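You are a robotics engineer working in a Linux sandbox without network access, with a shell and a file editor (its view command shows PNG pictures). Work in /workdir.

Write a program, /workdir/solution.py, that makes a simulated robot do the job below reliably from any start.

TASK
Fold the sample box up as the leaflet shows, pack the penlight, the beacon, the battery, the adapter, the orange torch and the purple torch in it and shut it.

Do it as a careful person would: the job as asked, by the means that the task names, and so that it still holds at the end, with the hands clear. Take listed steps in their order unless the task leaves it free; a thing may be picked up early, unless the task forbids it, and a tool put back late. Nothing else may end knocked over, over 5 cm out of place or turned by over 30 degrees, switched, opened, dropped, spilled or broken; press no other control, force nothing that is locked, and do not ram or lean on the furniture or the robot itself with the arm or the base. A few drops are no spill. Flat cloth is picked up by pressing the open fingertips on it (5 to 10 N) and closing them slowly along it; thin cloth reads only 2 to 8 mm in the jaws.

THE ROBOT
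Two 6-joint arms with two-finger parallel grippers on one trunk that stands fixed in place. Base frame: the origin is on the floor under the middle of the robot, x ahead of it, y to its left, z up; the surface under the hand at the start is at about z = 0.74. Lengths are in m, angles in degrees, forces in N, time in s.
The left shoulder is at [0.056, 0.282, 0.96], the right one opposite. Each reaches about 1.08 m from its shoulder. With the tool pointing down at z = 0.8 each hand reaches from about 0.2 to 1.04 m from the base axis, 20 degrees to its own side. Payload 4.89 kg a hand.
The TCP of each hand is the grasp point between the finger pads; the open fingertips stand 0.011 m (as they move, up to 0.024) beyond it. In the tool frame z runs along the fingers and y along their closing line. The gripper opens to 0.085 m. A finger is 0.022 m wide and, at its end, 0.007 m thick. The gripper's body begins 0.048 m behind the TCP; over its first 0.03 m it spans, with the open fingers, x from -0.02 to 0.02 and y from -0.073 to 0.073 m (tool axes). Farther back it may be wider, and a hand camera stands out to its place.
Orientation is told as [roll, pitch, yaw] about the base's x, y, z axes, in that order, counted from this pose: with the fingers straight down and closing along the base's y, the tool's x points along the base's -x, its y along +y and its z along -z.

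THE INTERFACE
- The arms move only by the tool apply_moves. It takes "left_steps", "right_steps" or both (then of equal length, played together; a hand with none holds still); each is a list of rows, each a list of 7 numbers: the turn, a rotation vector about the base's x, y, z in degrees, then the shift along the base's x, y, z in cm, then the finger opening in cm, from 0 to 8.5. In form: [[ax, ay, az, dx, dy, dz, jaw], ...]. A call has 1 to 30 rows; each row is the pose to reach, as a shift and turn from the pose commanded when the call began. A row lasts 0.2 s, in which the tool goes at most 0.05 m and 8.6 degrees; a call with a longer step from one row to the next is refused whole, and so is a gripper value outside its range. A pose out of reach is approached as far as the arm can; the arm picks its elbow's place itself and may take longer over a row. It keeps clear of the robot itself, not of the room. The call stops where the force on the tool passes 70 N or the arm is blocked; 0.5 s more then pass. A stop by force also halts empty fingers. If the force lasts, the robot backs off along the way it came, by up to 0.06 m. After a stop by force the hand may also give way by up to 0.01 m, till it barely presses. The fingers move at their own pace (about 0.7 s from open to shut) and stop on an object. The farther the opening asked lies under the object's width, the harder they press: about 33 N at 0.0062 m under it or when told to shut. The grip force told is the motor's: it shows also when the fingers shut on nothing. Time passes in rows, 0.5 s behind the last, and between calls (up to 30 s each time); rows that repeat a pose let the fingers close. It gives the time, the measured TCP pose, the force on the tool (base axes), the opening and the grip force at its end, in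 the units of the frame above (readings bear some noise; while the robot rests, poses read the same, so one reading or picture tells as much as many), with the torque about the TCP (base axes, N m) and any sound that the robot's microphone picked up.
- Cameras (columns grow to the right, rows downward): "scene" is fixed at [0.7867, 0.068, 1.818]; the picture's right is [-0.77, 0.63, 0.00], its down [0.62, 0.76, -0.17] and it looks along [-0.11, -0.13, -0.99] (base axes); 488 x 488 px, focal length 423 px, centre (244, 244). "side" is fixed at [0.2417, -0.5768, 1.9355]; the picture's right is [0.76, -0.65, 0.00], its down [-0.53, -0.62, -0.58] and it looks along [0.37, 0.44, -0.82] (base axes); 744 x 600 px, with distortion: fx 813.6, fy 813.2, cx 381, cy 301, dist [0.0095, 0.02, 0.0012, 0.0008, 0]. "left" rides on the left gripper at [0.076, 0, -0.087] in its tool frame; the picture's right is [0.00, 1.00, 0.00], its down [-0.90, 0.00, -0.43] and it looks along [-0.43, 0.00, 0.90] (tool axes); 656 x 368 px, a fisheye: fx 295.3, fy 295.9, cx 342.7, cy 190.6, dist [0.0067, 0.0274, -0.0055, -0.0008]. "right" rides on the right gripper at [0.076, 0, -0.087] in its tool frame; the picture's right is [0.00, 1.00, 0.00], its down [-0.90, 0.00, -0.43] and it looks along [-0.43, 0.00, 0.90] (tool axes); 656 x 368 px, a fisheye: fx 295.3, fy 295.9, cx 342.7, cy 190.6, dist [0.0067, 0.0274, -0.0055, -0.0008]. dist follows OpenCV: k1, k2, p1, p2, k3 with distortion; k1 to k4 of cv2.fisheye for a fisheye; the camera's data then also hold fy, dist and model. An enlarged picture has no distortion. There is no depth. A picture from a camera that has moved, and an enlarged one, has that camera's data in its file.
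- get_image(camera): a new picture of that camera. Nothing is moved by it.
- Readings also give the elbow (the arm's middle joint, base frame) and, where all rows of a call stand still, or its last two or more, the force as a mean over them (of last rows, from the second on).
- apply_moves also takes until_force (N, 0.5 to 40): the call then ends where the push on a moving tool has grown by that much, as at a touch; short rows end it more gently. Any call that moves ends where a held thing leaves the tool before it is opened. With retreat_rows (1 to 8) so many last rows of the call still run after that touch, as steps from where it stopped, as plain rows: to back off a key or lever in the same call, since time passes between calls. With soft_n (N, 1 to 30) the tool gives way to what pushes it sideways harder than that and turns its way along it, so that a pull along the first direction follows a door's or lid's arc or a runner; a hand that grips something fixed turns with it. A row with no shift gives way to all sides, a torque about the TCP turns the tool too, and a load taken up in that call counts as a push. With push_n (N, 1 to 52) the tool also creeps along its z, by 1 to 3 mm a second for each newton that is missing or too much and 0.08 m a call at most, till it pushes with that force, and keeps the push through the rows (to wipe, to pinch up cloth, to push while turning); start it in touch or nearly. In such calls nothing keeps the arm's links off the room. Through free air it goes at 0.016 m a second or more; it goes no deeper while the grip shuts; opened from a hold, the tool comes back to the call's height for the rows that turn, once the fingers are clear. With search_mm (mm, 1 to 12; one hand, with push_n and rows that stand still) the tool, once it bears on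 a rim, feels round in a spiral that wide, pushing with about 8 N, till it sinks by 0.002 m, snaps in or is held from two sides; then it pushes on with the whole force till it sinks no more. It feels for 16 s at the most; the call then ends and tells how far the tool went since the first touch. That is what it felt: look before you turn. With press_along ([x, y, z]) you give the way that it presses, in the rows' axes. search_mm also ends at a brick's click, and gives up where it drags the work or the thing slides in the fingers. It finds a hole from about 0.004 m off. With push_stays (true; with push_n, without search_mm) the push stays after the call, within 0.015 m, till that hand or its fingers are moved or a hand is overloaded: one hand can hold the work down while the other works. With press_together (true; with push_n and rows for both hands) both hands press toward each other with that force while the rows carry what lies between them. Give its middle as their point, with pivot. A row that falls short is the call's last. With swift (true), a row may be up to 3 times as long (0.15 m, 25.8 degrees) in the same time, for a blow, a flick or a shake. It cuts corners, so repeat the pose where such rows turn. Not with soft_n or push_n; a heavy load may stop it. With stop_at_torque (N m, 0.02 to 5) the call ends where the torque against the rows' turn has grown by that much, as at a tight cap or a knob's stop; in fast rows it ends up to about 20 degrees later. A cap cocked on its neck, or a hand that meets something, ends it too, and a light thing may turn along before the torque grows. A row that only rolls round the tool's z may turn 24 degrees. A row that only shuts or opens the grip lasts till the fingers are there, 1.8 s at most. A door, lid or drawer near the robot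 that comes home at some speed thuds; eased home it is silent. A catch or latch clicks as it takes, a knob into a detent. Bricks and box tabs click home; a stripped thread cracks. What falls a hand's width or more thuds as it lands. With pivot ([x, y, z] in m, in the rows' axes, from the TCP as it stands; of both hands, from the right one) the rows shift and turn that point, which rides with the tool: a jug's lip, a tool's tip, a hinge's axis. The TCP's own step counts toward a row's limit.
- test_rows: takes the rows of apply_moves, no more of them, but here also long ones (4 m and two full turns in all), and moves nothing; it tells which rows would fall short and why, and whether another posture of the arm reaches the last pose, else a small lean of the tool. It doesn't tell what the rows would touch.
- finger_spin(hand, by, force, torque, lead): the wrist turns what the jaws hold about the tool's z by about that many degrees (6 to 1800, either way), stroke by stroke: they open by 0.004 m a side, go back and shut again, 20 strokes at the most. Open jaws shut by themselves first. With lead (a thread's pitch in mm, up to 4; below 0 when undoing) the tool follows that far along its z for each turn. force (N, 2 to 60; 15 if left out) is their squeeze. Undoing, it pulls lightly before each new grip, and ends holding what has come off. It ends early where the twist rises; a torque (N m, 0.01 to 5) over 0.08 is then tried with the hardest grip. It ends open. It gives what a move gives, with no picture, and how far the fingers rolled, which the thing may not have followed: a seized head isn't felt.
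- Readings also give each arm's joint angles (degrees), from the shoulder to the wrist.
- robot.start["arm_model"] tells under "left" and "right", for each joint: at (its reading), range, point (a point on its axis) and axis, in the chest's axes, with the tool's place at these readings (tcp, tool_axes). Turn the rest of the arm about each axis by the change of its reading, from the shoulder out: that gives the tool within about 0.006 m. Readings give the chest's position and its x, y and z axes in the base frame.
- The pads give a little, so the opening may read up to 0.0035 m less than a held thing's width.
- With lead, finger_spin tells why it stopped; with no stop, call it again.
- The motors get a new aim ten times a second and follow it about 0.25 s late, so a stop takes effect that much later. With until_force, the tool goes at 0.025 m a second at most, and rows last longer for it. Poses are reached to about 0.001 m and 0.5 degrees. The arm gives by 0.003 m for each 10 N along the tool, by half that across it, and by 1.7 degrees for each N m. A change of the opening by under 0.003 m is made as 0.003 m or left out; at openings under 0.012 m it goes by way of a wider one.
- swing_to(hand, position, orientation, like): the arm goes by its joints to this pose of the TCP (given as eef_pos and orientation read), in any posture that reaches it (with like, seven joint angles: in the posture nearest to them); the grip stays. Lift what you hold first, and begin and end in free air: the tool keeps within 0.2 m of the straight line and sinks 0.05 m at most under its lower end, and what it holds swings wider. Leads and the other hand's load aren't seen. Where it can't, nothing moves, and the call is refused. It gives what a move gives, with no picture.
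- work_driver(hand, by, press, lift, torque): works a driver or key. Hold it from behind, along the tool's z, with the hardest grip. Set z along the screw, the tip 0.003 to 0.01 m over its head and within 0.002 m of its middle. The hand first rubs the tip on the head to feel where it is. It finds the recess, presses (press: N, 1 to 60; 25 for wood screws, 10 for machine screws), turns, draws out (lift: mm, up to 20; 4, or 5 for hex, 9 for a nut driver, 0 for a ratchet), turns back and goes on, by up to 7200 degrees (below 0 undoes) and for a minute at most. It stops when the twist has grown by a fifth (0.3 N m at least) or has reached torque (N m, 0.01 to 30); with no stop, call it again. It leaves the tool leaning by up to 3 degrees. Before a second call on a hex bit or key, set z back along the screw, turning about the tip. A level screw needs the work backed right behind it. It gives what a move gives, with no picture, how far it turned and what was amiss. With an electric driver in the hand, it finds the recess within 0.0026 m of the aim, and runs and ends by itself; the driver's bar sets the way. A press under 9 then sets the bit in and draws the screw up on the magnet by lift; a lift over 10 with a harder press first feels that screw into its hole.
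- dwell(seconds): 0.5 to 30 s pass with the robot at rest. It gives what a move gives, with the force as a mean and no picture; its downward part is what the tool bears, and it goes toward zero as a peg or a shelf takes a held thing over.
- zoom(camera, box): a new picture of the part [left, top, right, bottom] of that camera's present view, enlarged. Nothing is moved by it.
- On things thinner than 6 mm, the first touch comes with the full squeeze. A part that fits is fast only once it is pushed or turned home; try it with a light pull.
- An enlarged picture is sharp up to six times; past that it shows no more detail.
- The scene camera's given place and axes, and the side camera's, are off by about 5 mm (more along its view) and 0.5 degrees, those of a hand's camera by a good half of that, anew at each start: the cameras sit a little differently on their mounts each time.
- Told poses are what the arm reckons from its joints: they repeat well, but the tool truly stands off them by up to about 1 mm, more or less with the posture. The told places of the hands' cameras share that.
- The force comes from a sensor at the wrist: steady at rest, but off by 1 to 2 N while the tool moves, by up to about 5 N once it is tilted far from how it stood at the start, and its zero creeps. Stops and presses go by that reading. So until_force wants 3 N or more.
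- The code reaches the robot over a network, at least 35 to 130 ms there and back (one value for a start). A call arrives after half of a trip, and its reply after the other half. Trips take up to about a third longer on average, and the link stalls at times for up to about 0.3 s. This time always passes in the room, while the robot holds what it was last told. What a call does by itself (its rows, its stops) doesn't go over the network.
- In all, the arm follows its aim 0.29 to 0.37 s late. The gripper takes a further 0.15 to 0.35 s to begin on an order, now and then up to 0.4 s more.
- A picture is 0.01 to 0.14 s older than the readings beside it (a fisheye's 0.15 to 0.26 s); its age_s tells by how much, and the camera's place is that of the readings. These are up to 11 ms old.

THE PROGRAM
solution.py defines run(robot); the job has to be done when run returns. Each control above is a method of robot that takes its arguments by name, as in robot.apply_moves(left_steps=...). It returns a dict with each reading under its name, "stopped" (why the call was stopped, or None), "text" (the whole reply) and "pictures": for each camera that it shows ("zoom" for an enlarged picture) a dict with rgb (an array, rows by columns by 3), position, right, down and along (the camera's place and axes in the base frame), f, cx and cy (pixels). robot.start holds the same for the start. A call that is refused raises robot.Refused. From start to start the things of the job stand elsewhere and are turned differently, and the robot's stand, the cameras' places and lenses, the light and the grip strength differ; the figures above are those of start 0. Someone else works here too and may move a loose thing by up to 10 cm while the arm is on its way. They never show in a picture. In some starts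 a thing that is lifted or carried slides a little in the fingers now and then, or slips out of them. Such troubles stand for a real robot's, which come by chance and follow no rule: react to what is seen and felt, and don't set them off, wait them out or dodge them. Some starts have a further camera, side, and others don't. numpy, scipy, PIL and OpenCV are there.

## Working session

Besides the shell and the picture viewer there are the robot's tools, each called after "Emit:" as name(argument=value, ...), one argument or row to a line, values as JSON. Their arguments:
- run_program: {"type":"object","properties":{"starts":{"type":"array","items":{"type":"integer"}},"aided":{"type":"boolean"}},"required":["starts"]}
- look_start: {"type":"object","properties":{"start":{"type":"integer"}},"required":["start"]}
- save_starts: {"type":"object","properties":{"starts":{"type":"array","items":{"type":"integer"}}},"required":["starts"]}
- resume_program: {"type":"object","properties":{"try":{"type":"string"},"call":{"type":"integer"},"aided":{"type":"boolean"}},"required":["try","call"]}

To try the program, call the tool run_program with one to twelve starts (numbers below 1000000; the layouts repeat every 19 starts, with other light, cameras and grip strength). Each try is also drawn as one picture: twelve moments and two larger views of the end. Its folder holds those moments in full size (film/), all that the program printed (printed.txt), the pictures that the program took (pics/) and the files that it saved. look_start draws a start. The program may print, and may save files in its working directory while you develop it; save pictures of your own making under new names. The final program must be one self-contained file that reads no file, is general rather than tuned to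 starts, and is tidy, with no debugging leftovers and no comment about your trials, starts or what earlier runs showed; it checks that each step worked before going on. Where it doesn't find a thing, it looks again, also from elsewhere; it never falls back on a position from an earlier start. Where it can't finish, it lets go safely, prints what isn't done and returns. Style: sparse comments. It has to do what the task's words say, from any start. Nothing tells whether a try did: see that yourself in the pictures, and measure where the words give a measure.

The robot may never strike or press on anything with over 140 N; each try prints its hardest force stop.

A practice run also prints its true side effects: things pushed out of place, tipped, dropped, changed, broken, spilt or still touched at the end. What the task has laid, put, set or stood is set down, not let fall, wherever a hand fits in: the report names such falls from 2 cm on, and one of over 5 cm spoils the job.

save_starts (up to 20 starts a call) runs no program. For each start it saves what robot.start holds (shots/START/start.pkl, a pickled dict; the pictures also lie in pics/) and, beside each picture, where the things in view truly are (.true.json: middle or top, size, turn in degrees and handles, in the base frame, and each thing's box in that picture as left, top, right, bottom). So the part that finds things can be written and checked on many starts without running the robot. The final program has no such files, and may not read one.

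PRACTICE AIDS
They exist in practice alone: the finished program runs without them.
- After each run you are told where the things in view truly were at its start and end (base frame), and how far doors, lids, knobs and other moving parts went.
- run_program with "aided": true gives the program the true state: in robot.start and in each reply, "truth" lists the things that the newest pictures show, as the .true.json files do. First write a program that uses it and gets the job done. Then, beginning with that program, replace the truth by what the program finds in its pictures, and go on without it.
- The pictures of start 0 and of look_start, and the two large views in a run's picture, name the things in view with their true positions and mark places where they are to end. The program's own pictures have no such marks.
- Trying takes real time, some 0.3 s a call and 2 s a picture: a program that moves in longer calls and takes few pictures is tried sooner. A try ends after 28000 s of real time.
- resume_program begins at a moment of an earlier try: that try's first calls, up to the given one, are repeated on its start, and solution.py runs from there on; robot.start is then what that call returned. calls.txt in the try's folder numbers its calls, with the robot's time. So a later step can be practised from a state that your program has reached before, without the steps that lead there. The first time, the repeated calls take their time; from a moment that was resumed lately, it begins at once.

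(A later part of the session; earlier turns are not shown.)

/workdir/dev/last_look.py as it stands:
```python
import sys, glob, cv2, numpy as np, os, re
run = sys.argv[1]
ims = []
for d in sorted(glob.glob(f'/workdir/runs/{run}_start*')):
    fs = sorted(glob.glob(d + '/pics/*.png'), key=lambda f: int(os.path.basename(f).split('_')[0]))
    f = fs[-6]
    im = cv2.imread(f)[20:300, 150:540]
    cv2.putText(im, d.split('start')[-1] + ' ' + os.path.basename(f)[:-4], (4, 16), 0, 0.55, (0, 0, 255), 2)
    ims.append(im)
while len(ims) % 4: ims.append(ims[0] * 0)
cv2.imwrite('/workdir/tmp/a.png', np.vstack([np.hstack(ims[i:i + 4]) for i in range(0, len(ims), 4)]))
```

```bash
cd /workdir/runs && python3 /workdir/dev/last_look.py 099 && python3 - <<'E'
import glob, cv2, numpy as np
top=cv2.imread('/workdir/tmp/a.png')
W=top.shape[1]
ends=[]
for d in sorted(glob.glob('/workdir/runs/099_start*')):
    im=cv2.resize(cv2.imread(sorted(glob.glob(d+'/film/*.png'))[-1])[:,120:520],(W//7,W//7),interpolation=cv2.INTER_AREA)
    cv2.putText(im,d.split('start')[-1],(4,16),0,0.5,(0,0,255),2); ends.append(im)
slip=[]
for n in ('368_left','377_left','383_left','397_left'):
    im=cv2.resize(cv2.imread(f'/workdir/runs/098_start130/pics/{n}.png'),(W//4,219),interpolation=cv2.INTER_AREA)
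    cv2.putText(im,'130 '+n,(4,16),0,0.5,(0,0,255),2); slip.append(im)
pad=lambda r:np.pad(r,((0,0),(0,W-r.shape[1]),(0,0)))
cv2.imwrite('/workdir/tmp/a.png',np.vstack([top,pad(np.hstack(ends)),pad(np.hstack(slip))]))
E
cmp /workdir/solution.py /workdir/runs/099_start144/solution.py && cmp /workdir/solution.py /workdir/runs/098_start126/solution.py && echo same; grep -nE 'open\(|pickle|truth|DBG|import os' /workdir/solution.py; cat /workdir/runs/09[89]_start*/printed.txt | sort | uniq -c
```

```text
same
     19 The box is folded, packed and shut.
      1 The penlight slipped out of the fingers.
```

View /workdir/tmp/a.png

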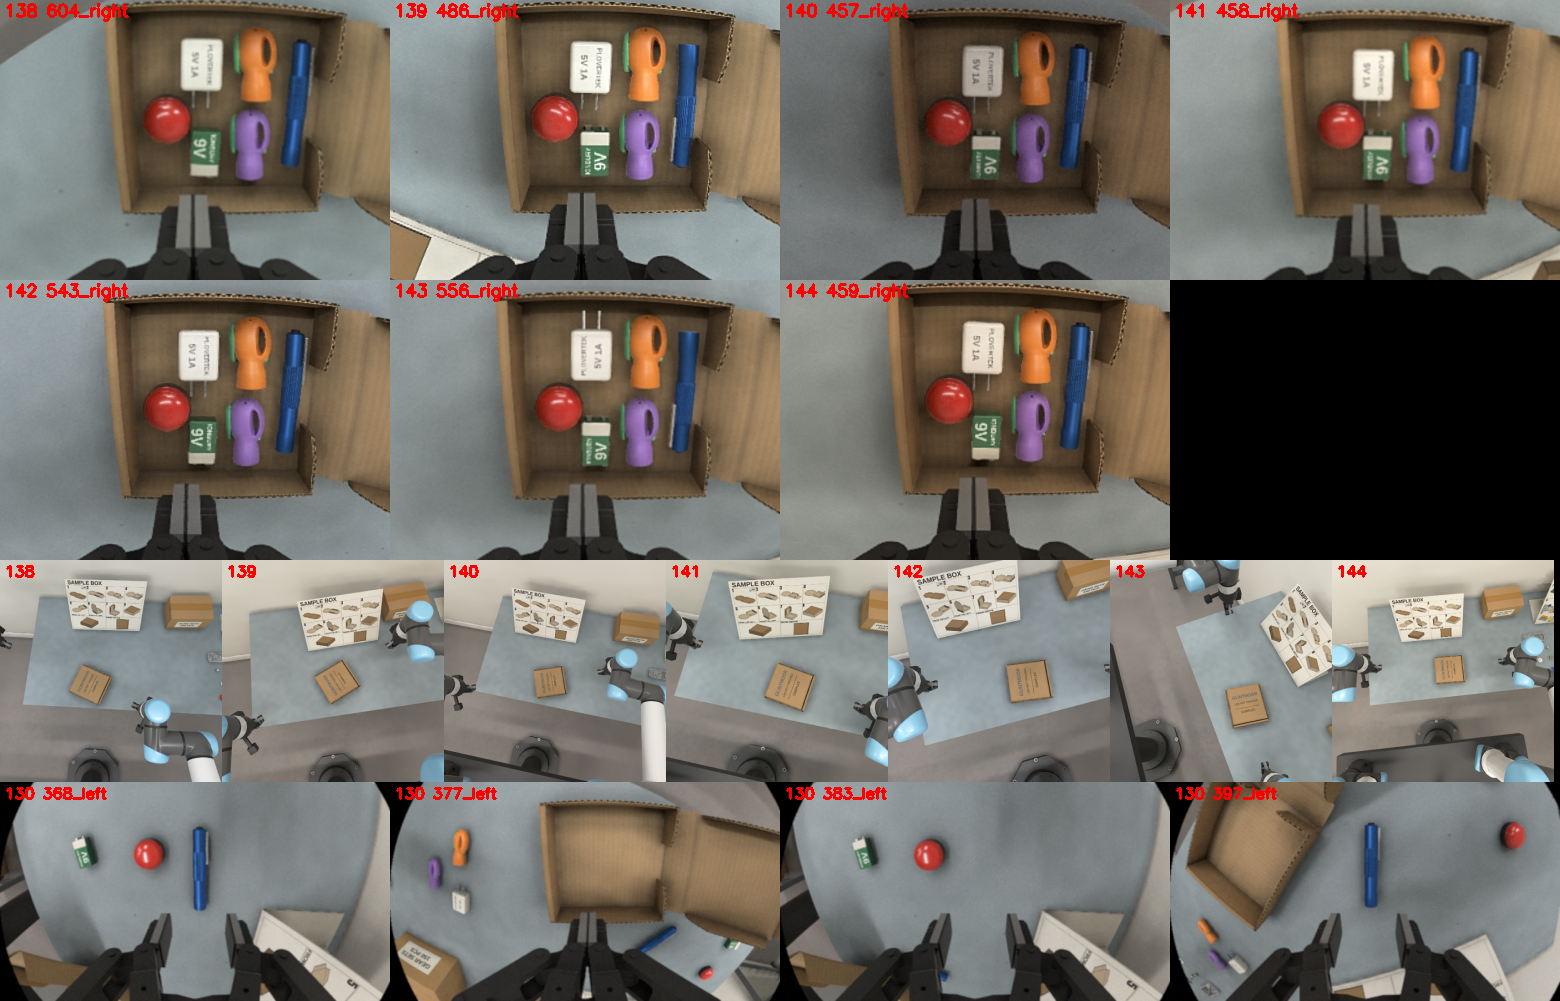

